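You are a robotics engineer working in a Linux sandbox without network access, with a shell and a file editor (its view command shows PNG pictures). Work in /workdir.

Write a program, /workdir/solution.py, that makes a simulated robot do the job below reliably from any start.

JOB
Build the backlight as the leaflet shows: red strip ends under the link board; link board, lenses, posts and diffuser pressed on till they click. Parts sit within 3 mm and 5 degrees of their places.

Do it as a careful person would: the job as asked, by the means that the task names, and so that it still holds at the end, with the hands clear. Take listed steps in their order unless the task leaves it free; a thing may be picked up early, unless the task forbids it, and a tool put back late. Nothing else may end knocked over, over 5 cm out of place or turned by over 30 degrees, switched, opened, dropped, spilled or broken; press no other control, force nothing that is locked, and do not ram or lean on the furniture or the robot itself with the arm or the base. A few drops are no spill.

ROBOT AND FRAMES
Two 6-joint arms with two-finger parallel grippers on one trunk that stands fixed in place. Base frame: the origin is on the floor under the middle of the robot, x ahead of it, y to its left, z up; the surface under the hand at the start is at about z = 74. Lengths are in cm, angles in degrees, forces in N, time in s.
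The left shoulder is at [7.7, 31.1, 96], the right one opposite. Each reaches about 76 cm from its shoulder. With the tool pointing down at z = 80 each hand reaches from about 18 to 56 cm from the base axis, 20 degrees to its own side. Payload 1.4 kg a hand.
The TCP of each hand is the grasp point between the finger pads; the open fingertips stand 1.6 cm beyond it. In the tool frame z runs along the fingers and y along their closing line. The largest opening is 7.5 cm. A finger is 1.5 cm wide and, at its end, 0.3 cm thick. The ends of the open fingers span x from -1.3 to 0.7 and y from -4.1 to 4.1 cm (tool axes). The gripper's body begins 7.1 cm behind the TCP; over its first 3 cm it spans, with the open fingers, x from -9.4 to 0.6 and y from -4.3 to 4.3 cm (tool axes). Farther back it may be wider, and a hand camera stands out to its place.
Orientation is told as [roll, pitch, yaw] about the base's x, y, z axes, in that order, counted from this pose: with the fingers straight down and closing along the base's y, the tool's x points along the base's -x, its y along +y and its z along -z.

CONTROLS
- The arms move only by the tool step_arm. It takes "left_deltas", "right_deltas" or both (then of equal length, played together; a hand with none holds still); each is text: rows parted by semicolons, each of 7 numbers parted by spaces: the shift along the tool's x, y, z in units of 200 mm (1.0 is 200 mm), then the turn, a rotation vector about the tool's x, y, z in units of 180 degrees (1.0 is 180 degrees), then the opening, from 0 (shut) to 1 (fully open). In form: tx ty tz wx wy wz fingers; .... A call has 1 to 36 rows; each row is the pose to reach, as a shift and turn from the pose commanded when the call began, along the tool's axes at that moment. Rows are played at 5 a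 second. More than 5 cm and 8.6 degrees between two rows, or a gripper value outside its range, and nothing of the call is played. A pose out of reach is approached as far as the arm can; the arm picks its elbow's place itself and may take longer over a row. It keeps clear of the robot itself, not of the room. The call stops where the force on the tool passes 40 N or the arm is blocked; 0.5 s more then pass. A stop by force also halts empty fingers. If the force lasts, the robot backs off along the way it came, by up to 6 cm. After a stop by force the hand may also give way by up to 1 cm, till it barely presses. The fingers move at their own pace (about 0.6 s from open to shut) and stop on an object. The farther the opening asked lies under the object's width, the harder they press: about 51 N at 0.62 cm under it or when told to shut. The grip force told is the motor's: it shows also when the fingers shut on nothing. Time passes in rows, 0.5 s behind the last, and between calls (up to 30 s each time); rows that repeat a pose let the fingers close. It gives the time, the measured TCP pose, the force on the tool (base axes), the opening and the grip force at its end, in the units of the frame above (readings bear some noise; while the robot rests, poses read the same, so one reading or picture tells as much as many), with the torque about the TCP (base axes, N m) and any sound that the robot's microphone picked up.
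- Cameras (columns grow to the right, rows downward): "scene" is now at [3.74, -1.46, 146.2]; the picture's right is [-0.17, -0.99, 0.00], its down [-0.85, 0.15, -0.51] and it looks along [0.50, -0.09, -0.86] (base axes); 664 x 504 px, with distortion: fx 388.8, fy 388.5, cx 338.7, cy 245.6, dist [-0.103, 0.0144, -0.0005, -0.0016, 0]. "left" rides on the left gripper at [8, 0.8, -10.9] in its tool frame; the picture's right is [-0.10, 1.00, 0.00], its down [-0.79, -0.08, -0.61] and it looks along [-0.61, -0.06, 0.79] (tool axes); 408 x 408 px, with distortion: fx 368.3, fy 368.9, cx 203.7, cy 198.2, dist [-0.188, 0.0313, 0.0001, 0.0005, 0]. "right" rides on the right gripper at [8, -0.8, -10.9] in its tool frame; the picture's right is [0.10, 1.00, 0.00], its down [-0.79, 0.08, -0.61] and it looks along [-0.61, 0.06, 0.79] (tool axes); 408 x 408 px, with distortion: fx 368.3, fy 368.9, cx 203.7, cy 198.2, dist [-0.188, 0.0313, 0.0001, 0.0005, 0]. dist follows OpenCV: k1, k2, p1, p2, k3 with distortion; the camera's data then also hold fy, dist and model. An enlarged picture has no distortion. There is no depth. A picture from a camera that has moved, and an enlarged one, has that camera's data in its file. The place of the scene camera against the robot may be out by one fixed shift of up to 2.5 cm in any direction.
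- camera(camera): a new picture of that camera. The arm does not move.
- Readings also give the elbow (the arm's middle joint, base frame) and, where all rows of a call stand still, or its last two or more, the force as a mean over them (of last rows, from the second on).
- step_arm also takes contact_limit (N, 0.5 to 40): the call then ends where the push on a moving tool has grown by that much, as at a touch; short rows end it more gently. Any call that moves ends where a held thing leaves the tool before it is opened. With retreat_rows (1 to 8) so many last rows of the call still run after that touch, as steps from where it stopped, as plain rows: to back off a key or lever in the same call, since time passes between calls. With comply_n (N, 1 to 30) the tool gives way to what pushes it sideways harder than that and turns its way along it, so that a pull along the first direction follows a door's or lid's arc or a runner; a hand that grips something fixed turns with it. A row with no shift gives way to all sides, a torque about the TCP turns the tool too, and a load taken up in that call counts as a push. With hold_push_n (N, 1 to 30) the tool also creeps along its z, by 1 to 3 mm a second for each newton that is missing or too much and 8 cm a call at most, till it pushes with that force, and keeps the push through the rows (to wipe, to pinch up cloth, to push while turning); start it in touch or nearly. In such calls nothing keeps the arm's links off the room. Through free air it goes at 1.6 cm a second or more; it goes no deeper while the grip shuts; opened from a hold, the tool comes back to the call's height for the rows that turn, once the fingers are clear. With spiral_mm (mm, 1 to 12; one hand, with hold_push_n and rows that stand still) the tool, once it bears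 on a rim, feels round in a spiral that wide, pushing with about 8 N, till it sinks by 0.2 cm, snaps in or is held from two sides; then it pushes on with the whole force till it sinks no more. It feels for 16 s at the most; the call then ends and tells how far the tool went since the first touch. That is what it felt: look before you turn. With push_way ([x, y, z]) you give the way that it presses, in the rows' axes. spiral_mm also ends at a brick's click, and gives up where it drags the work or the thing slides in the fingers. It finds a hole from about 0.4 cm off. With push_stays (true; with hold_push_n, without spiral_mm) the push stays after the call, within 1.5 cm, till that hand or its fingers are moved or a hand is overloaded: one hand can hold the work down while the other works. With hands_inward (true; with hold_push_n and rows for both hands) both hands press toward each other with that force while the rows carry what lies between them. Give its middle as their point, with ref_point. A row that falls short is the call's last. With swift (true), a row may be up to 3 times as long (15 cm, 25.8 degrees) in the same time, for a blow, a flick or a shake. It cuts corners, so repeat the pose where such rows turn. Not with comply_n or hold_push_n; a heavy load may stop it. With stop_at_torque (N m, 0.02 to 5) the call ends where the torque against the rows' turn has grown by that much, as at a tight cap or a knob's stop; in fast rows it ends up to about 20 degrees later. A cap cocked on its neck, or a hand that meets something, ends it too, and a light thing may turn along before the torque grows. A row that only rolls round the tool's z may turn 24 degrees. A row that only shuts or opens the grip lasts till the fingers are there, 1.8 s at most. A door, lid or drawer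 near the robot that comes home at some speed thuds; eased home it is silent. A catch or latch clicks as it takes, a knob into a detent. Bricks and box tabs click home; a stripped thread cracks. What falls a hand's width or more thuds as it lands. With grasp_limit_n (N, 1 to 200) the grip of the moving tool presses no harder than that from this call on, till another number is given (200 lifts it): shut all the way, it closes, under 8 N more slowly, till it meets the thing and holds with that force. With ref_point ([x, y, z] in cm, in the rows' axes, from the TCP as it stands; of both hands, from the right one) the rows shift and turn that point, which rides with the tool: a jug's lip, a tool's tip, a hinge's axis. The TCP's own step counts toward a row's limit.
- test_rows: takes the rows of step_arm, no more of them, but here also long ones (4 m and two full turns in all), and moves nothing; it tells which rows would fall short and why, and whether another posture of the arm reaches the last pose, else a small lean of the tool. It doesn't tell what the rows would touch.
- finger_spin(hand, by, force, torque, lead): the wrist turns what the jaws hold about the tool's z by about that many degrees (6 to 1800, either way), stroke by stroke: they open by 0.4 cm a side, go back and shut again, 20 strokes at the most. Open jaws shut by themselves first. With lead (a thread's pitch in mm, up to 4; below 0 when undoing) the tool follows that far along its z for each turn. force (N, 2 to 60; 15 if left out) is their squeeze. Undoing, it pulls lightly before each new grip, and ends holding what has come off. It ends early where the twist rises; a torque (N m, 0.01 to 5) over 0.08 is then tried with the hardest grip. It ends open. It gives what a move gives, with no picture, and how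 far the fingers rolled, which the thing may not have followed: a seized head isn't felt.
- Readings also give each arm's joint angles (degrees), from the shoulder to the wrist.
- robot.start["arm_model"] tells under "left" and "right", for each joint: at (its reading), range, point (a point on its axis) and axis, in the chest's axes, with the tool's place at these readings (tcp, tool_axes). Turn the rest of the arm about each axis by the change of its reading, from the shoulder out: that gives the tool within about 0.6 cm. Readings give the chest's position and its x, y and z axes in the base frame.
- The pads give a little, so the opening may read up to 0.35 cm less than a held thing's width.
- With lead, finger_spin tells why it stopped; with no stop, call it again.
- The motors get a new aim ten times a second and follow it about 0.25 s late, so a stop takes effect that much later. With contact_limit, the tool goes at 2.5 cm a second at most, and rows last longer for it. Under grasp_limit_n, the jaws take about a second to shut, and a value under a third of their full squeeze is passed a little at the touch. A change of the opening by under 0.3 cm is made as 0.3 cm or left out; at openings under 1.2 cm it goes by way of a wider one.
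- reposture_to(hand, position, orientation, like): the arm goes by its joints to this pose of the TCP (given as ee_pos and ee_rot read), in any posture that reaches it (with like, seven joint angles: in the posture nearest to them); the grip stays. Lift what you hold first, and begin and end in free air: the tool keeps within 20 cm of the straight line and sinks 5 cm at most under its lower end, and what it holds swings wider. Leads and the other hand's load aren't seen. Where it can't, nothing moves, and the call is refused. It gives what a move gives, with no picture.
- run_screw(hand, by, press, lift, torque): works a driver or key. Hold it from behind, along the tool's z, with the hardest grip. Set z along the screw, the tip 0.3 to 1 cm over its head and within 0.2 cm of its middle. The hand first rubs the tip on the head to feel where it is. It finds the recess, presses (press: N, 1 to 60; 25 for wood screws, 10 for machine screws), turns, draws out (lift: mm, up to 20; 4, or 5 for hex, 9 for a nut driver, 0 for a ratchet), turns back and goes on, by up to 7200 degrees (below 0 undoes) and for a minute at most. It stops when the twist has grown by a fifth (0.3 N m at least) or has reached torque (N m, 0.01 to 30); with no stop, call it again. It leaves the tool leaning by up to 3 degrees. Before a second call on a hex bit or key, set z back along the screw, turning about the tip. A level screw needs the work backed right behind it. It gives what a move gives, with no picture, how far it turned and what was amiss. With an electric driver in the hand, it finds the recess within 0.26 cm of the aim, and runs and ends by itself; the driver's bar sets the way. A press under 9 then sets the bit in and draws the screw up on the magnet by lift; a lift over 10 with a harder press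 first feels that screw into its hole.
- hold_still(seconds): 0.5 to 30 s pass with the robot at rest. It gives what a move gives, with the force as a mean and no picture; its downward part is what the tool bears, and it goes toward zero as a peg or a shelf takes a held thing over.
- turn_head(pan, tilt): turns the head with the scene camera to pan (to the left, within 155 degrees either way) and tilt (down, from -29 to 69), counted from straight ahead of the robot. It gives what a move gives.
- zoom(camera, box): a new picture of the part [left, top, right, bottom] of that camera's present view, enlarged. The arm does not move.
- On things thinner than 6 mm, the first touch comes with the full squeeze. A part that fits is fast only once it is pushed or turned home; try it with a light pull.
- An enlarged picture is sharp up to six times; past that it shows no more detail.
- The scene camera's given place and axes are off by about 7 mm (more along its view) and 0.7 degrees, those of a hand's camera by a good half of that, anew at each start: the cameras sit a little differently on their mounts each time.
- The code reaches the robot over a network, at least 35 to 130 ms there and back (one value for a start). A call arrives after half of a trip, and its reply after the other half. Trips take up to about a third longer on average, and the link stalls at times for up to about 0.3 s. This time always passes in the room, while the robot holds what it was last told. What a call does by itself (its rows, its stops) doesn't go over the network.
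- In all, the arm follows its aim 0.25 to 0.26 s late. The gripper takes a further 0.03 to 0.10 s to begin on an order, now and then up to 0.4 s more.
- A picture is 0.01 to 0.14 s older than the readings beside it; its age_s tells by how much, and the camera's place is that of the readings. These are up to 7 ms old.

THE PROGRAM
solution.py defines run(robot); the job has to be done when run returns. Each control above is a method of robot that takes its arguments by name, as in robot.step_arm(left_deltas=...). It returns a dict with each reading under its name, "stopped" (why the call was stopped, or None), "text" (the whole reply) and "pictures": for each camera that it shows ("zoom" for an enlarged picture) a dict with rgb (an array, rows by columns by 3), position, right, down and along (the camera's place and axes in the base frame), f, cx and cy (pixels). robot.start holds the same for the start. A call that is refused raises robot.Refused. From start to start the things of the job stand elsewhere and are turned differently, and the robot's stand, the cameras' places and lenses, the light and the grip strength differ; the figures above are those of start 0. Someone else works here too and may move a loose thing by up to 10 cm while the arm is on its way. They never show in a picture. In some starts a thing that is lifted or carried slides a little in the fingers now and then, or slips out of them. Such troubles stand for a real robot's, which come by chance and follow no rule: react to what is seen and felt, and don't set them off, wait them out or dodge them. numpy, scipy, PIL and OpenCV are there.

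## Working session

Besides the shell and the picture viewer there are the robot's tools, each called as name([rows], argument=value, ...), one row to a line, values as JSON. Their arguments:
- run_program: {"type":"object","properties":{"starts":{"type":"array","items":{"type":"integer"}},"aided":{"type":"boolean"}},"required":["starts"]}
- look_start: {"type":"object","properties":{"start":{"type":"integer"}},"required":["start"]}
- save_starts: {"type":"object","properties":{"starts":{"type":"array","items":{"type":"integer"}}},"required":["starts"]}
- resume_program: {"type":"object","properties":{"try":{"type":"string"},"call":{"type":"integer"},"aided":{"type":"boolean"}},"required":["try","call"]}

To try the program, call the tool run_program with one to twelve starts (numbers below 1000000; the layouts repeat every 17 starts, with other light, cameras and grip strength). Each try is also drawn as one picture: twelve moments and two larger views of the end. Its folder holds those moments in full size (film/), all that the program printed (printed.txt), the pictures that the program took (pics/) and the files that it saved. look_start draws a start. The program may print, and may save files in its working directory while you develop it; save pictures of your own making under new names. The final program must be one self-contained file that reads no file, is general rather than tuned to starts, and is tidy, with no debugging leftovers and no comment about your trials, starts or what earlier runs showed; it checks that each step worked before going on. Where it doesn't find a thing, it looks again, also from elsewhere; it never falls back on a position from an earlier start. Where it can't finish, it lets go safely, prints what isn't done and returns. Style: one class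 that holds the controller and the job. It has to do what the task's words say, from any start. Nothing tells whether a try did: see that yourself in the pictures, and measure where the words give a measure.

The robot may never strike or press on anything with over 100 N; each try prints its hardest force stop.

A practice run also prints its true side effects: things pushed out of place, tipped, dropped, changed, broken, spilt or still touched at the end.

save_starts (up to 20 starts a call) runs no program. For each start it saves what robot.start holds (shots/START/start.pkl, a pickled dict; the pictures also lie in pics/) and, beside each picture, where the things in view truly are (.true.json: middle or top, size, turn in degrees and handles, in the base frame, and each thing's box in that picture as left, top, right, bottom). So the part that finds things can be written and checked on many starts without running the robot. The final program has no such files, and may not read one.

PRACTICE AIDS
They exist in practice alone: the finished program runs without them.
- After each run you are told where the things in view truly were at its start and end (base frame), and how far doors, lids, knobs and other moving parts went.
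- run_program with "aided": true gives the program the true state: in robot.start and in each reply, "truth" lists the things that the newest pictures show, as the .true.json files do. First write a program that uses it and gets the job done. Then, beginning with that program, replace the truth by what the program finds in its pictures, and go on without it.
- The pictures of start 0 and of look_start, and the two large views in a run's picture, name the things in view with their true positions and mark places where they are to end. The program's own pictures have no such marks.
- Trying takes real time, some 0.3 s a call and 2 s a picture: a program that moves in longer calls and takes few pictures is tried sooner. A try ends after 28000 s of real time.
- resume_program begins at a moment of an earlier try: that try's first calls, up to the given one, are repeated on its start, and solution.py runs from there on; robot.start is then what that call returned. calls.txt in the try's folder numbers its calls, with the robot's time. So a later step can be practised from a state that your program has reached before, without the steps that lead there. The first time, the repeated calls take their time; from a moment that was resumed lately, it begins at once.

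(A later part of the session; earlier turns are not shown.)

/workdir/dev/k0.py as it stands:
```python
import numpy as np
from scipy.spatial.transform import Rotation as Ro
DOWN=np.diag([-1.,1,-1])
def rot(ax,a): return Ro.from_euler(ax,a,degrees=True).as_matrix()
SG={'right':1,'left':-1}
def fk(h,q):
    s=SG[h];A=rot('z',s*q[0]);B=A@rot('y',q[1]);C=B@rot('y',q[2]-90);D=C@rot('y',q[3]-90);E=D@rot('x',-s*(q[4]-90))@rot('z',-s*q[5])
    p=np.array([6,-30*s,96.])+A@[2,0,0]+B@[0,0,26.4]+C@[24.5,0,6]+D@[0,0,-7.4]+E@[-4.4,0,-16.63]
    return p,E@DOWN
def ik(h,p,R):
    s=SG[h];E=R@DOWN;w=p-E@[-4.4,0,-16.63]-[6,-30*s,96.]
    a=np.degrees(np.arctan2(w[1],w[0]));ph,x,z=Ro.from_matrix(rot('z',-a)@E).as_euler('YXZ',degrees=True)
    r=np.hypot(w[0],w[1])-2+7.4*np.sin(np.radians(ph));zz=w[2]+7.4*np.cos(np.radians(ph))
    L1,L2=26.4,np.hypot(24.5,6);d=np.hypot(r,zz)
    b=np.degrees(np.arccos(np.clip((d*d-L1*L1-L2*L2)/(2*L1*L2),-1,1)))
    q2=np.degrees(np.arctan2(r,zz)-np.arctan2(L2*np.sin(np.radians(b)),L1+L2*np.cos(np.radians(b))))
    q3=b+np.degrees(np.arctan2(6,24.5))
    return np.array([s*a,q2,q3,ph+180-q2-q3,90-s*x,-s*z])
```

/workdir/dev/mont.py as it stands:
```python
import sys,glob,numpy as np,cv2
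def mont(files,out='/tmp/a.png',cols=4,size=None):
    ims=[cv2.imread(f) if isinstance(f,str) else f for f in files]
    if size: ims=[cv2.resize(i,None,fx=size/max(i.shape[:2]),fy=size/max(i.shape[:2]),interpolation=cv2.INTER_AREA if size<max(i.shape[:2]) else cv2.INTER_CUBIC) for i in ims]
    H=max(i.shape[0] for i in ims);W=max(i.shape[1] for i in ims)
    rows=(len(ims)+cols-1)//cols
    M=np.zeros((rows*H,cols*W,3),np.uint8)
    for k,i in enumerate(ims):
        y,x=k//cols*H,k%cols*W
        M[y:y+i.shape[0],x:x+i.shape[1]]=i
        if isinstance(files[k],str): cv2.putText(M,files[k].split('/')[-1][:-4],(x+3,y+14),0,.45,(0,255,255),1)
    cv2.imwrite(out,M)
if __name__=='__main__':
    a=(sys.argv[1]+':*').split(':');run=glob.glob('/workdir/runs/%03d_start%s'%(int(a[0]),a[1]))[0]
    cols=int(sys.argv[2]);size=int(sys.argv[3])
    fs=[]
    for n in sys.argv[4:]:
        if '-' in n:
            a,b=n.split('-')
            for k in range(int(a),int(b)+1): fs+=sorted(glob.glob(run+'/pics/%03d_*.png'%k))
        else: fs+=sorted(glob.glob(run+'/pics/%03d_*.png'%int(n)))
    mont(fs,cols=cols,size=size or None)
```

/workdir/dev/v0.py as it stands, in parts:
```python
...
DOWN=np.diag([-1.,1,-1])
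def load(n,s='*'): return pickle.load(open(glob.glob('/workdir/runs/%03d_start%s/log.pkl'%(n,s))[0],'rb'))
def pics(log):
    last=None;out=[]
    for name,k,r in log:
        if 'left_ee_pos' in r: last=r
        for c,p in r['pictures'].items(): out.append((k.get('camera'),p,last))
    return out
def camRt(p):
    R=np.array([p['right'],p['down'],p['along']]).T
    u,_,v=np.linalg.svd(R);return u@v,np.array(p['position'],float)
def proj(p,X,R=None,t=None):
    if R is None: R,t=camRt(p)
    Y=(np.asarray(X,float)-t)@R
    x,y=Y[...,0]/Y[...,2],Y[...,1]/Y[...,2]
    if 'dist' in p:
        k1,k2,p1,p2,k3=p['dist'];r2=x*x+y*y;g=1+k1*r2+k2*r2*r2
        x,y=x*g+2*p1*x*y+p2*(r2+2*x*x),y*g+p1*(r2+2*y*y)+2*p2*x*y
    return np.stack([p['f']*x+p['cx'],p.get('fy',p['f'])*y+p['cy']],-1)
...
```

View /tmp/a.png

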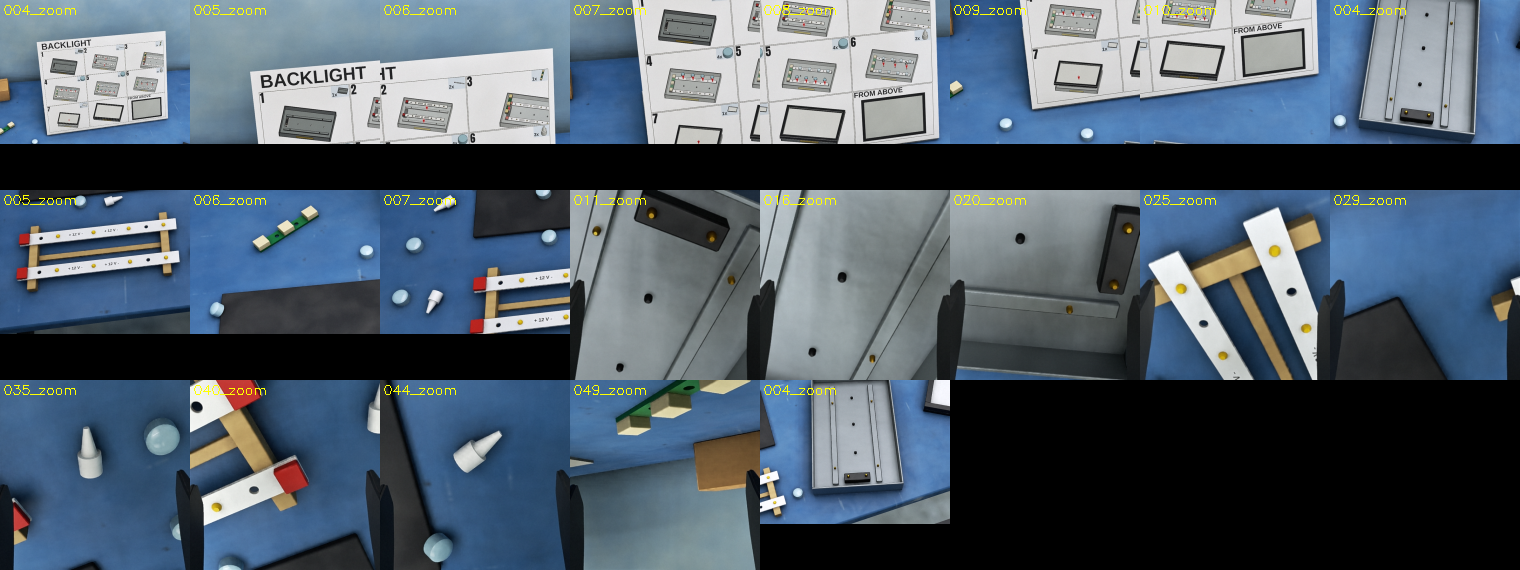

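```bash
cd /workdir; python3 dev/mont.py 4 3 520 11 20 25 35 40 44
```

```text
(no output)
```

View /tmp/a.png

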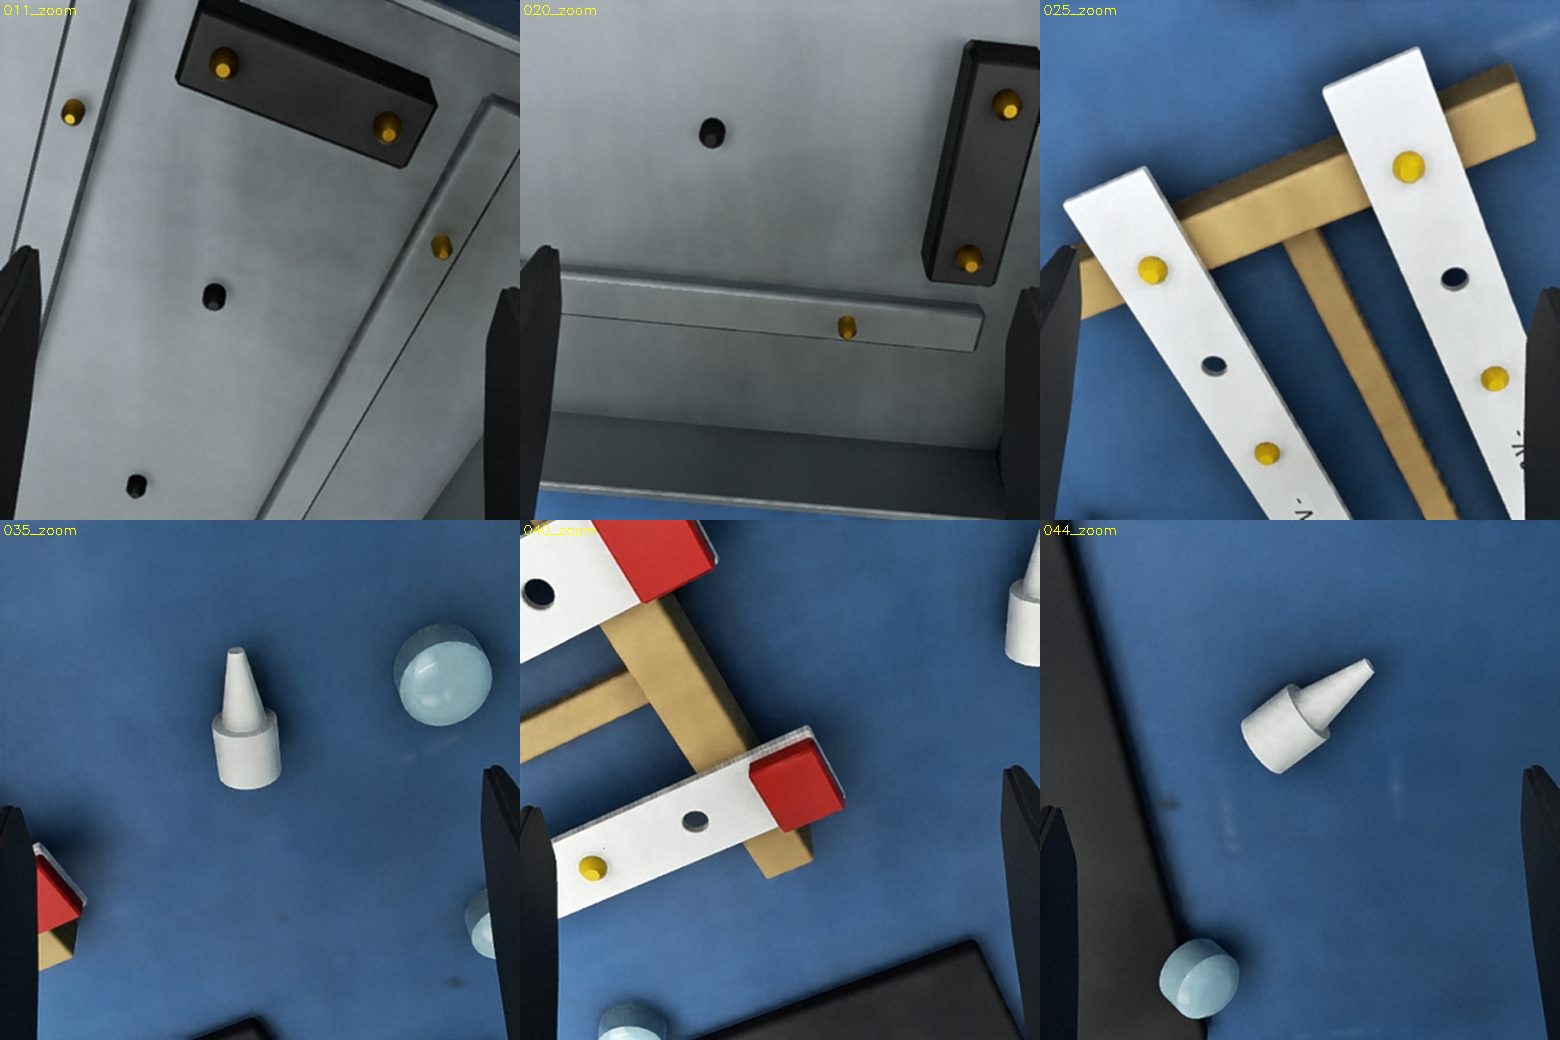

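```bash
cd /workdir/dev; cat > a9.py <<'E'
from v0 import *
from k0 import *
from mont import mont
out=[]
for s,h in [(1,'right'),(7,'right'),(8,'left')]:
    st,log=load(8,s);p0=st['pictures'][h];Rc,tc=camRt(p0)
    R=Ro.from_euler('xyz',st[h+'_ee_rot'],degrees=True).as_matrix()@DOWN;P=np.array(st[h+'_ee_pos'])
    mR,mt=R.T@Rc,R.T@(tc-P);print(mt,mR.round(3).tolist())
    ims=[p['rgb'] for c,p,l in pics(log) if c==h and l[h+'_width']>7.3]
    im=np.percentile(ims,80,axis=0).astype(np.uint8)
    y,z=np.meshgrid(np.arange(-8,8,.03),np.arange(3,-7,-.03))
    uv=proj(p0,np.stack([y*0+.65,y,z],-1),mR,mt).astype(np.float32)
    o=cv2.remap(im,uv[...,0],uv[...,1],cv2.INTER_CUBIC);o=(255*(o/255.)**.6).astype(np.uint8)
    for k in range(-8,9): o[:,int(min(532,(k+8)/.03))][::4]=(255,0,0)
    for k in range(-6,4): o[int((3-k)/.03)][::4]=(255,255,0) if k==0 else (255,0,0)
    out.append(o[...,::-1].copy())
mont(out,cols=3)
E
python3 a9.py; cd ..; cp /tmp/a.png /tmp/b.png; python3 dev/mont.py 6 4 400 6 8 11 13
```

```text
[  8.024  -0.737 -10.982] [[0.098, -0.786, -0.611], [0.995, 0.077, 0.06], [0.0, -0.613, 0.79]]
[  8.046  -0.753 -10.973] [[0.097, -0.787, -0.609], [0.995, 0.077, 0.058], [0.002, -0.611, 0.791]]
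[  7.947   0.685 -10.972] [[-0.098, -0.787, -0.609], [0.995, -0.078, -0.059], [-0.001, -0.612, 0.791]]
```

View /tmp/b.png

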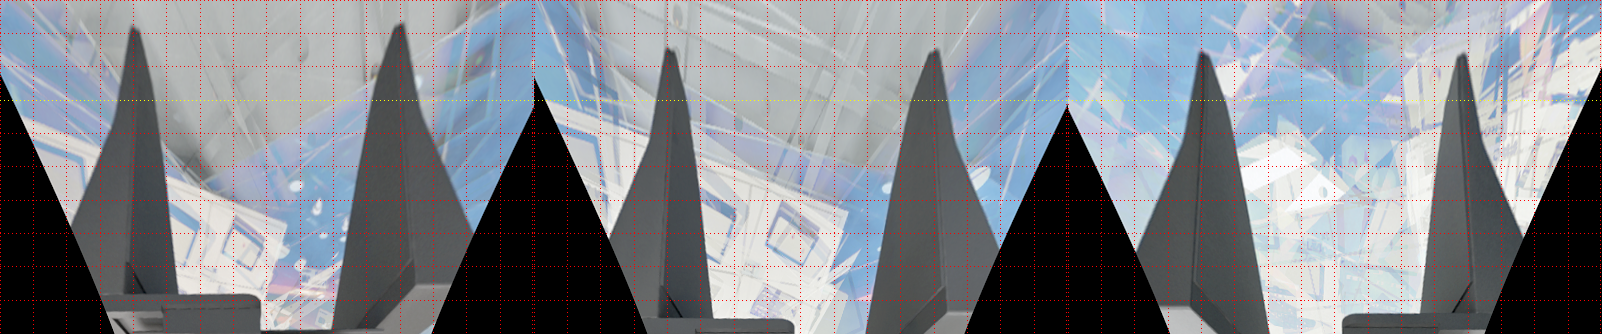

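View /tmp/a.png

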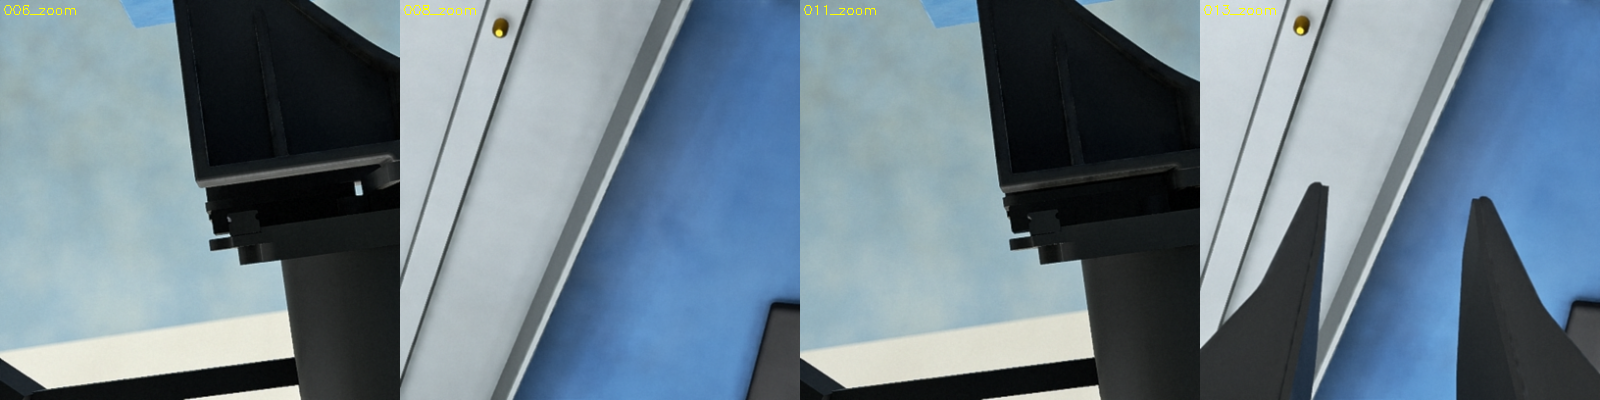

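```bash
mkdir -p /workdir/src; cd /workdir/src; cat > p1_geom.py <<'E'
"""Builds the backlight of the leaflet with two soft arms and three cameras.

Lengths are in cm, angles in degrees, forces in N; a pose is a 4 x 4 matrix.
"""
import itertools
from types import SimpleNamespace as Record

import cv2
import numpy as np
from scipy.spatial.transform import Rotation

cv2.setNumThreads(1)

# ---------------------------------------------------------------- geometry

X, Y, Z = np.eye(3)
DOWN = np.diag([-1.0, 1.0, -1.0])


def spin(vector):
    """Rotation matrix of a rotation vector in degrees."""
    return cv2.Rodrigues(np.radians(np.asarray(vector, float)))[0]


def spin_of(matrix):
    return Rotation.from_matrix(matrix[:3, :3]).as_rotvec(degrees=True)


def pose(place=(0, 0, 0), axes=np.eye(3)):
    matrix = np.eye(4)
    matrix[:3, :3], matrix[:3, 3] = axes, place
    return matrix


def inverse(matrix):
    return pose(-matrix[:3, 3] @ matrix[:3, :3], matrix[:3, :3].T)


def carry(matrix, points):
    return np.asarray(points, float) @ matrix[:3, :3].T + matrix[:3, 3]


def nudged(matrix, twist):
    """The pose shifted, and turned about its own origin, along its parent's axes."""
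    return pose(matrix[:3, 3] + twist[:3], spin(twist[3:]) @ matrix[:3, :3])


def shifted(matrix, shift):
    return pose(matrix[:3, 3] + shift, matrix[:3, :3])


def norm(vectors):
    return np.linalg.norm(vectors, axis=-1)


def unit(vectors):
    return vectors / (norm(vectors)[..., None] + 1e-12)


def angle(a, b):
    return np.degrees(np.arccos(np.clip(unit(a) @ unit(b), -1, 1)))


def heading(vector):
    return np.degrees(np.arctan2(vector[1], vector[0]))


def swing(a, b):
    """The smallest rotation that takes direction a to direction b."""
    return spin(unit(np.cross(a, b) + 1e-9 * X) * angle(a, b))


def twist_columns(axes, origin, point):
    """Shift of a point and turn, for one degree about each of the axes (rows)."""
    return np.hstack([np.radians(np.cross(axes, point - origin)), axes]).T


# ---------------------------------------------------------------- the arms

SIDE = {"left": -1, "right": 1}
JOINT_LOW = np.array([-148, -88, 17, -88, 2, -118.0])
JOINT_HIGH = np.array([173, 118, 175, 88, 178, 118.0])
UPPER_ARM, FOREARM, WRIST, HAND = 26.4, np.array([24.5, 0, 6]), 7.4, np.array([-4.4, 0, -16.63])


def shoulder(hand):
    return np.array([6.0, -30.0 * SIDE[hand], 96.0])


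def linkage(hand, joints):
    """A point on each joint's axis, the axes, and the tool's pose."""
    side = SIDE[hand]
    base = spin(side * joints[0] * Z)
    upper = base @ spin(joints[1] * Y)
    fore = upper @ spin((joints[2] - 90) * Y)
    wrist = fore @ spin((joints[3] - 90) * Y)
    tool = wrist @ spin(side * (90 - joints[4]) * X) @ spin(-side * joints[5] * Z)
    points = np.cumsum([shoulder(hand), 2 * base[:, 0], UPPER_ARM * upper[:, 2], fore @ FOREARM,
                        -WRIST * wrist[:, 2], np.zeros(3)], axis=0)
    axes = np.array([side * Z, base[:, 1], base[:, 1], base[:, 1], -side * wrist[:, 0], -side * tool[:, 2]])
    return points, axes, pose(points[-1] + tool @ HAND, tool @ DOWN)


def forward(hand, joints):
    return linkage(hand, joints)[2]


def solve_joints(hand, tools):
    """Joint angles for one tool pose or many; out of reach the elbow comes out under its limit."""
    side = SIDE[hand]
    axes = tools[..., :3, :3] @ DOWN
    x, y, z = np.moveaxis(tools[..., :3, 3] - axes @ HAND - shoulder(hand), -1, 0)
    azimuth = np.arctan2(y, x)
    cos, sin = np.cos(azimuth)[..., None], np.sin(azimuth)[..., None]
    ahead = cos * axes[..., 0, :] + sin * axes[..., 1, :]
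    across = cos * axes[..., 1, :] - sin * axes[..., 0, :]
    pitch = np.arctan2(ahead[..., 2], axes[..., 2, 2])
    lean = -np.arcsin(np.clip(across[..., 2], -1, 1))
    roll = np.arctan2(across[..., 0], across[..., 1])
    out, up = np.hypot(x, y) - 2 + WRIST * np.sin(pitch), z + WRIST * np.cos(pitch)
    fore = norm(FOREARM)
    bend = np.arccos(np.clip((out ** 2 + up ** 2 - UPPER_ARM ** 2 - fore ** 2) / (2 * UPPER_ARM * fore), -1, 1))
    second = np.arctan2(out, up) - np.arctan2(fore * np.sin(bend), UPPER_ARM + fore * np.cos(bend))
    third = bend + np.arctan2(FOREARM[2], FOREARM[0])
    return np.degrees(np.stack([side * azimuth, second, third, pitch + np.pi - second - third,
                                np.pi / 2 - side * lean, -side * roll], axis=-1))


def joint_margin(joints):
    return np.minimum(joints - JOINT_LOW, JOINT_HIGH - joints).min(axis=-1)


def weight_torques(hand, joints):
    """Rough torque of the arm's own weight about each joint, in N m."""
    points, axes, tool = linkage(hand, joints)
    middles = [*(points[1:4] + points[2:5]) / 2, tool[:3, 3] - 11 * tool[:3, 2]]
    torques = np.zeros(6)
    for middle, mass, joints_above in zip(middles, (1.5, 1.0, 0.4, 0.8), (2, 3, 4, 6)):
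        arms = np.cross(middle - points[:joints_above], -Z)
        torques[:joints_above] += 0.0981 * mass * (arms * axes[:joints_above]).sum(axis=1)
    return torques


# ---------------------------------------------------------------- shapes

# How the logarithm of red, green and blue grows outward across a solid's outline.
ANY, DARK, LIGHT = (0, 0, 0), (0.58, 0.58, 0.58), (-0.9, -0.4, 0)
YELLOW, RED, GREEN = (-0.5, -0.3, 0.8), (-0.8, 0.5, 0.3), (0.7, -0.7, 0.3)


def solid(lower, upper, shade=None, creases=False, shortest=0.0, step=0.3):
    """A convex body between two rings of corners, with sample points on its edges.

    Without a shade it only hides what lies behind it.
    """
    lower, upper = np.array(lower, float), np.array(upper, float)
    count = len(lower)
    middle = (lower.mean(axis=0) + upper.mean(axis=0)) / 2
    next_lower, next_upper = np.roll(lower, -1, axis=0), np.roll(upper, -1, axis=0)
    normals = unit(np.vstack([np.cross(next_upper - lower, upper - next_lower)]
                             + [np.cross(ring[1] - ring[0], ring[2] - ring[1]) for ring in (lower, upper)]))
    anchors = np.vstack([lower, lower[0], upper[0]])
    normals *= np.sign(((anchors - middle) * normals).sum(axis=1))[:, None]
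    rows = []
    for i in range(count if shade else 0):
        for a, b, face, sharp in ((lower[i], next_lower[i], count, creases),
                                  (upper[i], next_upper[i], count + 1, creases),
                                  (lower[i], upper[i], (i - 1) % count, creases and count == 4)):
            length = norm(b - a)
            pieces = int(length / step + 0.987) if length > shortest else 0
            for k in range(pieces):
                rows.append([*(a + (b - a) * (k + 0.5) / pieces), *((b - a) / length),
                             *normals[i], *normals[face], *shade, sharp])
    corners = np.vstack([lower, upper])
    return Record(edges=np.array(rows).reshape(-1, 16), normals=normals, offsets=(corners @ normals.T).max(axis=0),
                  corners=corners, middle=middle, radius=norm(corners - middle).max())


def box(xs, ys, zs, *style, **options):
    rings = [[(xs[i], ys[j], z) for i, j in ((0, 0), (1, 0), (1, 1), (0, 1))] for z in zs]
    return solid(*rings, *style, **options)


def cone(x, y, zs, radii, *style, sides=14, **options):
    turns = np.arange(sides) * 2 * np.pi / sides
    rings = [np.c_[x + r * np.cos(turns), y + r * np.sin(turns), np.full(sides, z)] for z, r in zip(zs, radii)]
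    return solid(*rings, *style, **options)


def span(middle, half):
    return middle - half, middle + half


def shape(solids):
    return Record(solids=solids, edges=np.vstack([s.edges for s in solids]),
                  corners=np.vstack([s.corners for s in solids]))


def hidden_by(body, eye, points):
    """Which points the solids of a shape hide from the eye (all in the shape's frame)."""
    sights = eye - points
    lengths = norm(sights)
    sights = sights / lengths[:, None]
    hidden = np.zeros(len(points), bool)
    for piece in body.solids:
        near = np.flatnonzero(norm(np.cross(piece.middle - points, sights)) < piece.radius)
        if not len(near):
            continue
        room = piece.offsets - 0.012 - points[near] @ piece.normals.T
        rate = sights[near] @ piece.normals.T
        rate[abs(rate) < 1e-9] = 1e-9
        enter = np.where(rate < 0, room / rate, 0).max(axis=1)
        leave = np.where(rate > 0, room / rate, lengths[near, None]).min(axis=1)
        hidden[near] |= leave > np.maximum(enter, 0)
    return hidden


# ---------------------------------------------------------------- pictures

def prepare(picture):
    """A picture with its lens data, and the logarithm of its colours for finding edges."""
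    axes = np.array([picture["right"], picture["down"], picture["along"]], float).T
    u, _, v = np.linalg.svd(axes)
    rgb = np.asarray(picture["rgb"], np.float32)
    return Record(rgb=rgb, tone=np.log(cv2.GaussianBlur(rgb, (0, 0), 0.6) + 40), told=pose(picture["position"], u @ v),
                  focal=np.array([picture["f"], picture.get("fy", picture["f"])]),
                  centre=np.array([picture["cx"], picture["cy"]]), size=np.array(rgb.shape[1::-1]),
                  dist=np.array(picture.get("dist", np.zeros(5)), float))


def project(picture, points):
    """Pixels of points given in the camera's frame."""
    flat = np.clip(points[..., :2] / np.maximum(points[..., 2:], 0.1), -1.2, 1.2)
    x, y = flat[..., 0], flat[..., 1]
    k1, k2, p1, p2, _ = picture.dist
    r2 = x * x + y * y
    gain = 1 + k1 * r2 + k2 * r2 * r2
    bent = np.stack([x * gain + 2 * p1 * x * y + p2 * (r2 + 2 * x * x),
                     y * gain + p1 * (r2 + 2 * y * y) + 2 * p2 * x * y], axis=-1)
    return bent * picture.focal + picture.centre


def inside(picture, pixels, border=3):
    return ((pixels > border) & (pixels < picture.size - 1 - border)).all(axis=-1)


def sample(image, pixels):
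    return cv2.remap(image, pixels.astype(np.float32), None, cv2.INTER_LINEAR, borderMode=cv2.BORDER_REPLICATE)


def outline(picture, camera, body, where, screens=(), border=3):
    """The visible edge points of a shape: pixels, outward normals, shades, and their motion per twist."""
    eye = carry(inverse(where), camera[:3, 3])
    edges = body.edges
    sight = unit(eye - edges[:, :3])
    first, second = (sight * edges[:, 6:9]).sum(axis=1), (sight * edges[:, 9:12]).sum(axis=1)
    rim = (first > 0) != (second > 0)
    index = np.flatnonzero(rim | ((np.minimum(first, second) > 0.2) & (edges[:, 15] > 0)))
    view = inverse(camera)
    index = index[inside(picture, project(picture, carry(view @ where, edges[index, :3])), border)]
    for screen, place in [(body, where), *screens]:
        back = inverse(place)
        index = index[~hidden_by(screen, carry(back, camera[:3, 3]), carry(back @ where, edges[index, :3]))]
    edges, rim = edges[index], rim[index]
    points = carry(where, edges[:, :3])
    pixels = project(picture, carry(view, points))
    slope = np.stack([project(picture, carry(view, points + 0.01 * axis)) - pixels for axis in (X, Y, Z)], -1) * 100
    tangent = unit(np.einsum("nij,nj->ni", slope, edges[:, 3:6] @ where[:3, :3].T))
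    normal = tangent[:, ::-1] * (1, -1)
    outward = np.einsum("nij,nj->ni", slope, (edges[:, 6:9] + edges[:, 9:12]) @ where[:3, :3].T)
    normal *= np.where((normal * outward).sum(axis=1) < 0, -1, 1)[:, None]
    turning = np.radians(np.cross((points - where[:3, 3])[:, None], slope))
    return Record(index=index, pixels=pixels, normal=normal, rim=rim, shade=edges[:, 12:15] * rim[:, None],
                  motion=np.concatenate([slope, turning], axis=2))


def rough_match(picture, line, spread):
    """Best twist on a lattice over the likely ones, and the spread that the lattice leaves."""
    pick = np.unique(np.linspace(0, len(line.pixels) - 1, 140).astype(int))
    pixels, normal, shade, motion = line.pixels[pick], line.normal[pick], line.shade[pick], line.motion[pick]
    root = np.linalg.cholesky(spread + 1e-10 * np.eye(6))
    power, ways = np.linalg.eigh(root.T @ np.einsum("nij,nik->jk", motion, motion) @ root / len(pick))
    reach, ways = np.sqrt(np.maximum(power, 1e-9)), root @ ways
    step = 1.5
    while np.prod(2 * (3 * reach / step + 0.3).astype(int) + 1.0) > 14000:
        step *= 1.15
    counts = (3 * reach / step + 0.3).astype(int)
    lattice = np.stack(np.meshgrid(*[np.arange(-n, n + 1) * step / r for n, r in zip(counts, reach)]), -1).reshape(-1, 6)
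    lattice = lattice[norm(lattice) < 3.3]
    twists = lattice @ ways.T
    spots = pixels.astype(np.float32) + (twists @ motion.reshape(-1, 6).T).astype(np.float32).reshape(len(twists), -1, 2)
    cell = max(1.0, 0.6 * step)
    low = np.clip(spots.min(axis=(0, 1)), 0, picture.size - 2) - cell
    cells = ((np.clip(spots.max(axis=(0, 1)), 1, picture.size) - low) / cell).astype(int) + 3
    cell, cells = (cell, cells) if cells.prod() < 20000 else (2 * cell, cells // 2 + 2)
    grid = low + cell * np.stack(np.meshgrid(np.arange(cells[0]), np.arange(cells[1])), -1)
    smooth = sample(cv2.GaussianBlur(picture.tone, (0, 0), 0.5 * step), grid)
    down, right = (g.reshape(-1, 3) * max(step, 2.5) / cell for g in np.gradient(smooth, axis=(0, 1)))
    nx, ny = normal.astype(np.float32).T[:, :, None]
    signed = np.hstack([shade * nx, shade * ny]).astype(np.float32) @ np.hstack([right, down]).T
    tensor = np.stack([right * right, 2 * right * down, down * down]).sum(axis=2)
    response = np.where(shade.any(axis=1)[:, None], signed, np.sqrt(abs(np.hstack([nx * nx, nx * ny, ny * ny]) @ tensor)))
    response = np.clip(response, -0.05, None)
    response /= abs(response) + 0.15
    response[:, ~inside(picture, grid).ravel()] = 0.1
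    at = np.clip((spots - low.astype(np.float32)) / cell + 0.5, 0, cells - 1).astype(np.int32)
    score = response[np.arange(len(pick)), at[..., 1] * cells[0] + at[..., 0]].mean(axis=1)
    best = np.argmax(score - 0.004 * (lattice ** 2).sum(axis=1))
    return twists[best], (ways * np.minimum(1, 0.55 * step / reach) ** 2) @ ways.T, step


def edge_offsets(picture, line, width):
    """How far outward of each outline point its edge lies, and how clear that edge is."""
    steps = np.arange(-5, 5.1, 0.5)
    profile = sample(picture.tone, line.pixels[:, None] + steps[:, None] * line.normal[:, None])
    change, steps = profile[:, 2:] - profile[:, :-2], steps[1:-1]
    response = np.where(line.shade.any(axis=1)[:, None], (change * line.shade[:, None]).sum(axis=2), norm(change))
    before, middle, after = response[:, :-2], response[:, 1:-1], response[:, 2:]
    merit = np.where((middle >= before) & (middle > after), np.sqrt(np.maximum(middle, 0)), 0)
    merit *= np.exp(-0.5 * (steps[1:-1] / width) ** 2)
    at = np.arange(len(merit)), merit.argmax(axis=1)
    bend = np.minimum(before[at] + after[at] - 2 * middle[at], -1e-6)
    offsets = steps[1:-1][at[1]] + 0.5 * np.clip(0.5 * (before[at] - after[at]) / bend, -0.5, 0.5)
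    return offsets, np.clip((middle[at] - 0.012) / 0.04, 0, 1) * (merit[at] > 0)


def match(picture, camera, body, where, spread, screens=()):
    """Lays a shape on the edges in a picture, starting from a pose with a given spread.

    Gives the twist to the best pose, the information that the picture holds
    about it, and the share of the outline that found an edge.
    """
    twist, left = np.zeros(6), spread
    for _ in range(4):
        line = outline(picture, camera, body, nudged(where, twist), screens)
        if len(line.pixels) < 8:
            return None
        change, left, step = rough_match(picture, line, left)
        twist = twist + change
        if step < 1.6:
            break
    prior = np.linalg.inv(spread + 1e-10 * np.eye(6))
    for width in (2.5, 1.8, 1.3, 1.0):
        line = outline(picture, camera, body, nudged(where, twist), screens)
        if len(line.pixels) < 8:
            return None
        offsets, clear = edge_offsets(picture, line, width)
        # The seventh unknown is how much blur swells the whole outline.
        rows = np.c_[np.einsum("ni,nij->nj", line.normal, line.motion), line.rim]
        misses = offsets
        for _ in range(3):
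            weights = clear / (1 + (misses / (0.5 * width)) ** 2) * min(2.0, 200 / len(rows))
            normal_matrix, pull = rows.T @ (rows * weights[:, None]), rows.T @ (weights * offsets)
            normal_matrix[6, 6] += 1 / 0.35 ** 2
            change = np.linalg.solve(normal_matrix + np.pad(prior, (0, 1)), pull - np.r_[prior @ twist, 0])
            misses = offsets - rows @ change
        twist = twist + change[:6]
    information = normal_matrix[:6, :6] - np.outer(normal_matrix[6, :6], normal_matrix[6, :6]) / normal_matrix[6, 6]
    found = clear * (abs(misses) < 1.0) * (abs(offsets) < 1.8)
    return Record(twist=twist, information=information, share=found.mean(), count=len(found), found=found,
                  surprise=twist @ prior @ twist, line=line, offsets=offsets, weights=weights, rows=rows)
E
cat > /workdir/dev/models.py <<'E'
import sys;sys.path.insert(0,'/workdir/src')
from p1_geom import *
PAR=dict(floor=.2,wall=.2,rib_y=4.3,ribtop=.7,p0=-8.3,p1=7.6,pr=.21,pr2=.12,ph=.6,sx=-10.7,sw=.75,sl=2.5,stop=1.45,sy=1.75,sr=.28,sr2=.13,sh=.5,b0=-4.75,b1=2.2,b2=9.1,br=.23,br2=.13,bh=.55,
 st=.2,h0=-8.0,h1=8.0,hr=.28,l0=-5.3,l1=-.1,l2=5.1,l3=10.3,lr=.28,lr2=.15,lh=.45,r0=-11.4,r1=-9.8,rw=.8,rh=.7,
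 lens_r=.9,lens_h=.8,lens_r2=.55,post_h=1.2,post_r=.65,cone_r=.42,cone_r2=.16,
 bt=.2,bhy=1.75,bhr=.3,k0=.8,k1=3.5,k2=5.05,kw=.7,kw0=.7,kh=1.1,kh0=1.1,
 rim=1.2,sheet=1.3,
 fx=.65,fy=.08,fb=.0,fb2=-2.,ft=.25,ft2=.6,fz=1.6,fx2=.65)
def build(kind,p):
    p=Record(**p)
    if kind=='pan':
        w=p.wall;zs=(p.floor,3.2);o=dict(creases=True,shortest=5,step=.7)
        S=[box((-13.5,13.5),s*np.array([8.5-w,8.5]),zs,ANY,**o) for s in (1,-1)]+[box(s*np.array([13.5-w,13.5]),(-8.5,8.5),zs,ANY,**o) for s in (1,-1)]
        for s in S:
            e=s.edges;s.edges=e[(e[:,2]>1)|((abs(e[:,0])<13.49)&(abs(e[:,1])<8.49))]
        S+=[box(span(p.sx,p.sw),span(0,p.sl),(p.floor,p.stop),DARK)]
        for s in (1,-1):
            S+=[cone(x,s*p.rib_y,(p.ribtop,p.ribtop+p.ph),(p.pr,p.pr2),YELLOW) for x in (p.p0,p.p1)]+[cone(p.sx,s*p.sy,(p.stop,p.stop+p.sh),(p.sr,p.sr2),YELLOW)]
        S+=[cone(x,0,(p.floor,p.floor+p.bh),(p.br,p.br2),DARK) for x in (p.b0,p.b1,p.b2)]
    if kind=='strip':
        S=[box((-11.5,11.5),(-.9,.9),(0,p.st),LIGHT,shortest=1,step=.45),box((p.r0,p.r1),span(0,p.rw),(p.st,p.rh),RED)]
        S+=[cone(x,0,(p.st-.001,p.st+.001),(p.hr,p.hr),DARK,shortest=.05) for x in (p.h0,p.h1)]+[cone(x,0,(p.st,p.st+p.lh),(p.lr,p.lr2),YELLOW) for x in (p.l0,p.l1,p.l2,p.l3)]
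    if kind=='lens':
        S=[cone(0,0,(0,p.lens_h),(p.lens_r,p.lens_r),ANY,creases=True,sides=32,step=.2),cone(0,0,(p.lens_h,1.05),(p.lens_r-.03,p.lens_r2),sides=12)]
    if kind=='post':
        S=[cone(0,0,(0,p.post_h),(p.post_r,p.post_r),LIGHT,sides=24,step=.15),cone(0,0,(p.post_h,2.7),(p.cone_r,p.cone_r2),LIGHT,step=.15)]
    if kind=='board':
        S=[box((-.8,.8),(-5.1,5.1),(0,p.bt),GREEN,shortest=1),box(span(0,p.kw0),span(0,p.k0),(p.bt,p.kh0),LIGHT,creases=True)]
        for s in (1,-1): S+=[box(span(0,p.kw),(s*p.k1,s*p.k2),(p.bt,p.kh),LIGHT,creases=True),cone(0,s*p.bhy,(p.bt-.001,p.bt+.001),(p.bhr,p.bhr),DARK,shortest=.05)]
    if kind=='finger':
        def ring(z,fx,b,t): return [(fx,p.fy,z),(fx,p.fy+t,z),(b,p.fy+t*.6,z),(b,p.fy,z)]
        S=[solid(ring(-.8,p.fx2,p.fb2,p.ft2),ring(p.fz,p.fx,p.fb,p.ft),DARK,step=.12)]
        S[0].edges=S[0].edges[S[0].edges[:,2]>-.7]
        S+=[solid(ring(-7.5,.65,-7,3.5),ring(-.7,.65,-2,.6))]
    return shape(S)
def mirror(b):
    m=np.array([1,-1,1]);out=[]
    for s in b.solids:
        e=s.edges.copy();e[:,:12]*=np.tile(m,4)
        out.append(Record(edges=e,normals=s.normals*m,offsets=s.offsets,corners=s.corners*m,middle=s.middle*m,radius=s.radius))
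    return shape(out)
def draw(pic,fits,k=2):
    im=cv2.resize(pic.rgb.astype(np.uint8)[...,::-1],None,fx=k,fy=k,interpolation=cv2.INTER_CUBIC)
    for f in fits:
        if f is None: continue
        for (u,v),g in zip(f.line.pixels,f.found):
            cv2.circle(im,(int((u+.5)*k*16-8),int((v+.5)*k*16-8)),12,(0,255,0) if g>.5 else (0,0,255),-1,cv2.LINE_AA,4)
    return im
E
cd /workdir/dev; cat > t1.py <<'E'
from models import *
import v0,time,k0
from mont import mont
q=np.array([20,30,70,60,80,40.])
for h in SIDE:
    T=forward(h,q);print(abs(T[:3,3]-k0.fk(h,q)[0]).max(),abs(T[:3,:3]-k0.fk(h,q)[1]).max(),solve_joints(h,T))
st,log=v0.load(8,1);out=[];last=st
B={k:build(k,PAR) for k in ['pan','strip','lens','post','board','finger']};print({k:len(b.edges) for k,b in B.items()})
F=[B['finger'],mirror(B['finger'])]
for name,k,r in log:
    if 'left_ee_pos' in r: last=r
    if name=='camera' and k['camera']!='scene':
        h=k['camera'];pic=prepare(r['pictures'][h]);T=r['truth'];T=T['things'] if isinstance(T,dict) else T
        pan=[t for t in T if t['name']=='backlight pan']
        if not pan: continue
        tool=pose(last[h+'_ee_pos'],Rotation.from_euler('xyz',last[h+'_ee_rot'],degrees=True).as_matrix()@DOWN);w=last[h+'_width']/2
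        scr=[(F[0],tool@pose((0,w,0))),(F[1],tool@pose((0,-w,0))),(shape([box((-9.4,1.2),(-12,12),(-10,-6.4))]),tool)]
        W=pose([*pan[0]['centre'][:2],74],spin(pan[0]['yaw']*Z));t=time.time()
        f=match(pic,pic.told,B['pan'],W,np.diag([1.2,1.2,.8,1.5,1.5,1.5])**2,scr)
        print(h,f.count,f.share.round(2),f.twist.round(2),round(time.time()-t,2));out.append(draw(pic,[f],1))
mont(out[:12],cols=4)
E
python3 t1.py
```

```text
1.4210854715202004e-14 1.1102230246251565e-16 [20. 30. 70. 60. 80. 40.]
1.4210854715202004e-14 1.1102230246251565e-16 [20. 30. 70. 60. 80. 40.]
{'pan': 1052, 'strip': 560, 'lens': 192, 'post': 484, 'board': 384, 'finger': 108}
right 320 0.72 [-0.42  0.29 -0.44 -0.92  0.45  0.15] 0.17
right 401 0.65 [-0.27  0.25 -0.58 -1.45 -1.39 -0.31] 0.14
right 432 0.73 [ 0.34  0.32 -0.28 -0.12 -0.23 -0.11] 0.09
right 312 0.7 [-0.11  0.21 -0.42 -0.19 -0.39  0.26] 0.12
right 382 0.58 [-0.13  0.38 -0.7   0.9  -1.1   0.01] 0.11
right 490 0.69 [ 0.49  0.42 -0.61 -0.19 -0.45 -0.63] 0.08
right 475 0.52 [ 0.35  0.2  -0.43 -0.15  0.3  -0.96] 0.08
right 472 0.63 [ 0.46  0.42 -0.59 -0.3  -0.38 -0.67] 0.08
right 488 0.69 [ 0.46  0.45 -0.62 -0.11 -0.57 -0.58] 0.08
left 459 0.52 [-0.13 -0.83 -0.96  0.54  0.91  0.56] 0.07
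left 491 0.65 [ 0.34 -0.73 -0.73  0.56  1.04  0.38] 0.07
left 462 0.65 [ 0.37 -0.6  -0.46 -0.05  1.63  0.14] 0.07
left 488 0.56 [-0.52 -0.27 -0.82  0.08  1.83 -0.01] 0.08
left 476 0.58 [-0.61 -0.69 -0.75  0.12  2.09  0.51] 0.09
left 476 0.6 [ 0.72 -1.48 -1.22  0.14  1.27  0.82] 0.08
left 202 0.59 [-0.67  0.05 -0.33  0.81  0.78 -0.06] 0.09
left 19 0.58 [ 0.02  0.07 -0.18  0.16  0.41  0.7 ] 0.02Traceback (most recent call last):
  File "/workdir/dev/t1.py", line 20, in <module>
    print(h,f.count,f.share.round(2),f.twist.round(2),round(time.time()-t,2));out.append(draw(pic,[f],1))
            ^^^^^^^
AttributeError: 'NoneType' object has no attribute 'count'
```

View /tmp/a.png

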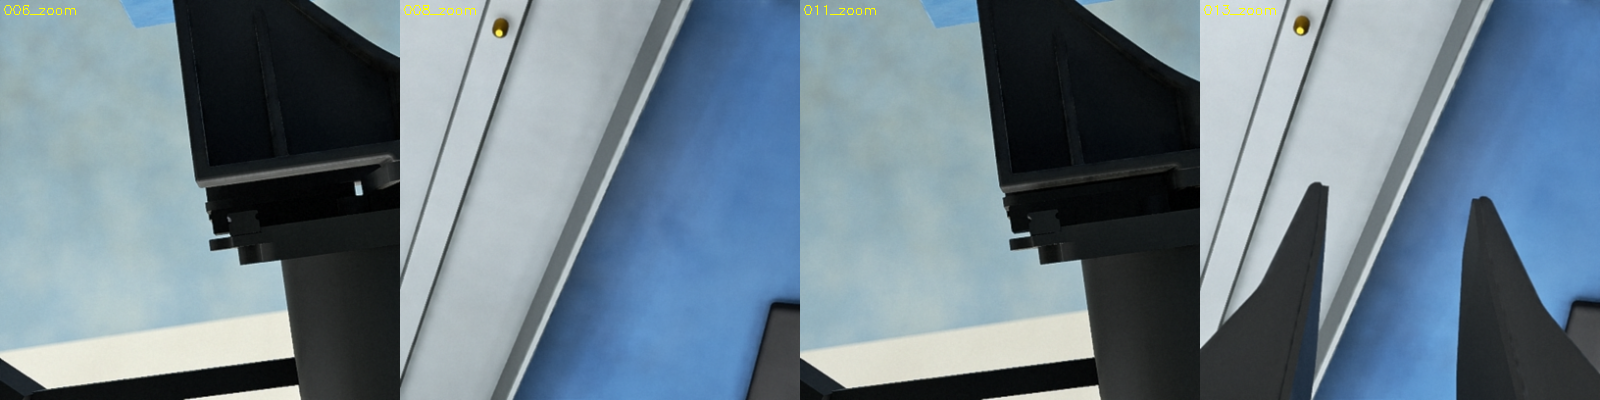

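```bash
cd /workdir/dev; python3 - <<'E'
s=open('models.py').read()
a=s.index("        w=p.wall");b=s.index("        S+=[box(span(p.sx")
s=s[:a]+'''        w=p.wall;o=dict(shortest=5,step=.7);S=[]
        for s in (1,-1):
            for xs,ys in (((-13.5,13.5),s*np.array([8.5-w,8.5])),(s*np.array([13.5-w,13.5]),(-8.5,8.5))):
                W=box(xs,ys,(p.floor,3.19),DARK,**o);e=W.edges;W.edges=e[(e[:,2]<1)&(abs(e[:,0])<13.49)&(abs(e[:,1])<8.49)]
                S+=[W,box(xs,ys,(3.19,3.2),LIGHT,**o)]
'''+s[b:]
open('models.py','w').write(s)
E
cat > fitpar.py <<'E'
from models import *
import v0,time,sys,json,os
from mont import mont
np.set_printoptions(precision=2,suppress=True,linewidth=170)
if os.path.exists('par.json'): PAR.update(json.load(open('par.json')))
NAMES={'backlight pan':'pan','light strip':'strip','frosted lens':'lens','support post':'post','link board':'board','framed diffuser':'diffuser'}
def toolpose(r,h): return pose(r[h+'_ee_pos'],Rotation.from_euler('xyz',r[h+'_ee_rot'],degrees=True).as_matrix()@DOWN)
def screens(tool,w):
    F=build('finger',PAR);return [(F,tool@pose((0,w,0))),(mirror(F),tool@pose((0,-w,0))),(shape([box((-9.4,1.2),(-12,12),(-10,-6.4))]),tool)]
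def refine(kind,V,names,iters=4,sig=.3,minshare=.4):
    for it in range(iters):
        B=build(kind,PAR);D=[]
        for n in names:
            b=build(kind,{**PAR,n:PAR[n]+1e-5})
            D.append((b.edges[:,:3]-B.edges[:,:3])/1e-5 if len(b.edges)==len(B.edges) else np.zeros((len(B.edges),3)))
        D=np.array(D);H=np.eye(len(names))/sig**2;g=np.zeros(len(names));fits=[]
        for v in V:
            body=mirror(B) if v.get('mir') else B
            f=match(v['pic'],v['cam'],body,v['W'],v['S'] if it==0 else v['S']*.1,v['scr']);fits.append(f)
            if f is None: continue
            v['W']=nudged(v['W'],f.twist)
            if f.share<minshare: continue
            Jp=np.einsum('ni,pni->np',f.rows[:,:3]@v['W'][:3,:3],D[:,f.line.index]*([1,-1,1] if v.get('mir') else 1));w=f.weights[:,None];J=f.rows
            Hv=J.T@(J*w)+np.pad(np.linalg.inv(v['S']),(0,1));Hv[6,6]+=1/.3**2;C=Jp.T@(J*w);K=C@np.linalg.inv(Hv)
            H+=Jp.T@(Jp*w)-K@C.T;g+=Jp.T@(f.weights*f.offsets)-K@(J.T@(f.weights*f.offsets))
        d=np.linalg.solve(H,g)
        for n,x in zip(names,d): PAR[n]+=float(x)
        print(kind,it,'share',np.median([f.share for f in fits if f]).round(2),len([f for f in fits if f and f.share>minshare]),'/',len(fits))
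    print(' '.join('%s=%.3f(%.3f)'%(n,PAR[n],s) for n,s in zip(names,np.sqrt(np.diag(np.linalg.inv(H))))))
    json.dump(PAR,open('par.json','w'));return fits
def views(runs):
    for n,s in runs:
        st,log=v0.load(n,s);last=st;T0=None
        for name,k,r in log:
            if 'left_ee_pos' in r: last=r
            for c,p in r['pictures'].items():
                h=k['camera'];T=r.get('truth',[]);T=T['things'] if isinstance(T,dict) else T
                yield n,s,h,c,p,last,T
if __name__=='__main__':
    V=[]
    for n,s,h,c,p,last,T in views([(8,1),(8,7),(8,8),(8,16),(4,0)]):
        pan=[t for t in T if t['name']=='backlight pan']
        if not pan or h=='scene': continue
        pic=prepare(p);scr=screens(toolpose(last,h),last[h+'_width']/2);W=pose([*pan[0]['centre'][:2],74],spin(pan[0]['yaw']*Z));S=np.diag([1.2,1.2,.8,1.5,1.5,1.5])**2
        if c=='zoom':
            if not V or norm(V[-1]['cam'][:3,3]-pic.told[:3,3])>.1: continue
            W=V[-1]['W'];S=S*.01
        f=match(pic,pic.told,build('pan',PAR),W,S,scr)
        if f and f.count>150 and f.share>.35: V.append(dict(pic=pic,cam=pic.told,W=nudged(W,f.twist),S=S*.1,scr=scr))
    fits=refine('pan',V,'floor wall rib_y ribtop p0 p1 pr pr2 ph sx sw sl stop sy sr sr2 sh b0 b1 b2 br br2 bh'.split(),6)
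    mont([draw(v['pic'],[f],2) for v,f in list(zip(V,fits))[1::len(V)//2][:2]],cols=2)
E
time python3 fitpar.py
```

```text
pan 0 share 0.56 61 / 62
pan 1 share 0.67 62 / 62
pan 2 share 0.74 62 / 62
pan 3 share 0.81 62 / 62
pan 4 share 0.86 61 / 62
pan 5 share 0.9 61 / 62
floor=0.487(0.005) wall=0.267(0.005) rib_y=4.210(0.004) ribtop=1.158(0.013) p0=-8.487(0.007) p1=7.047(0.008) pr=0.111(0.008) pr2=0.139(0.005) ph=0.257(0.015) sx=-10.807(0.005) sw=0.728(0.004) sl=2.412(0.006) stop=1.818(0.010) sy=1.708(0.005) sr=0.168(0.007) sr2=0.218(0.006) sh=0.361(0.017) b0=-4.969(0.007) b1=1.849(0.008) b2=8.648(0.010) br=0.193(0.005) br2=0.213(0.006) bh=0.311(0.012)
real	0m23.374s
user	0m42.500s
sys	0m1.991s
```

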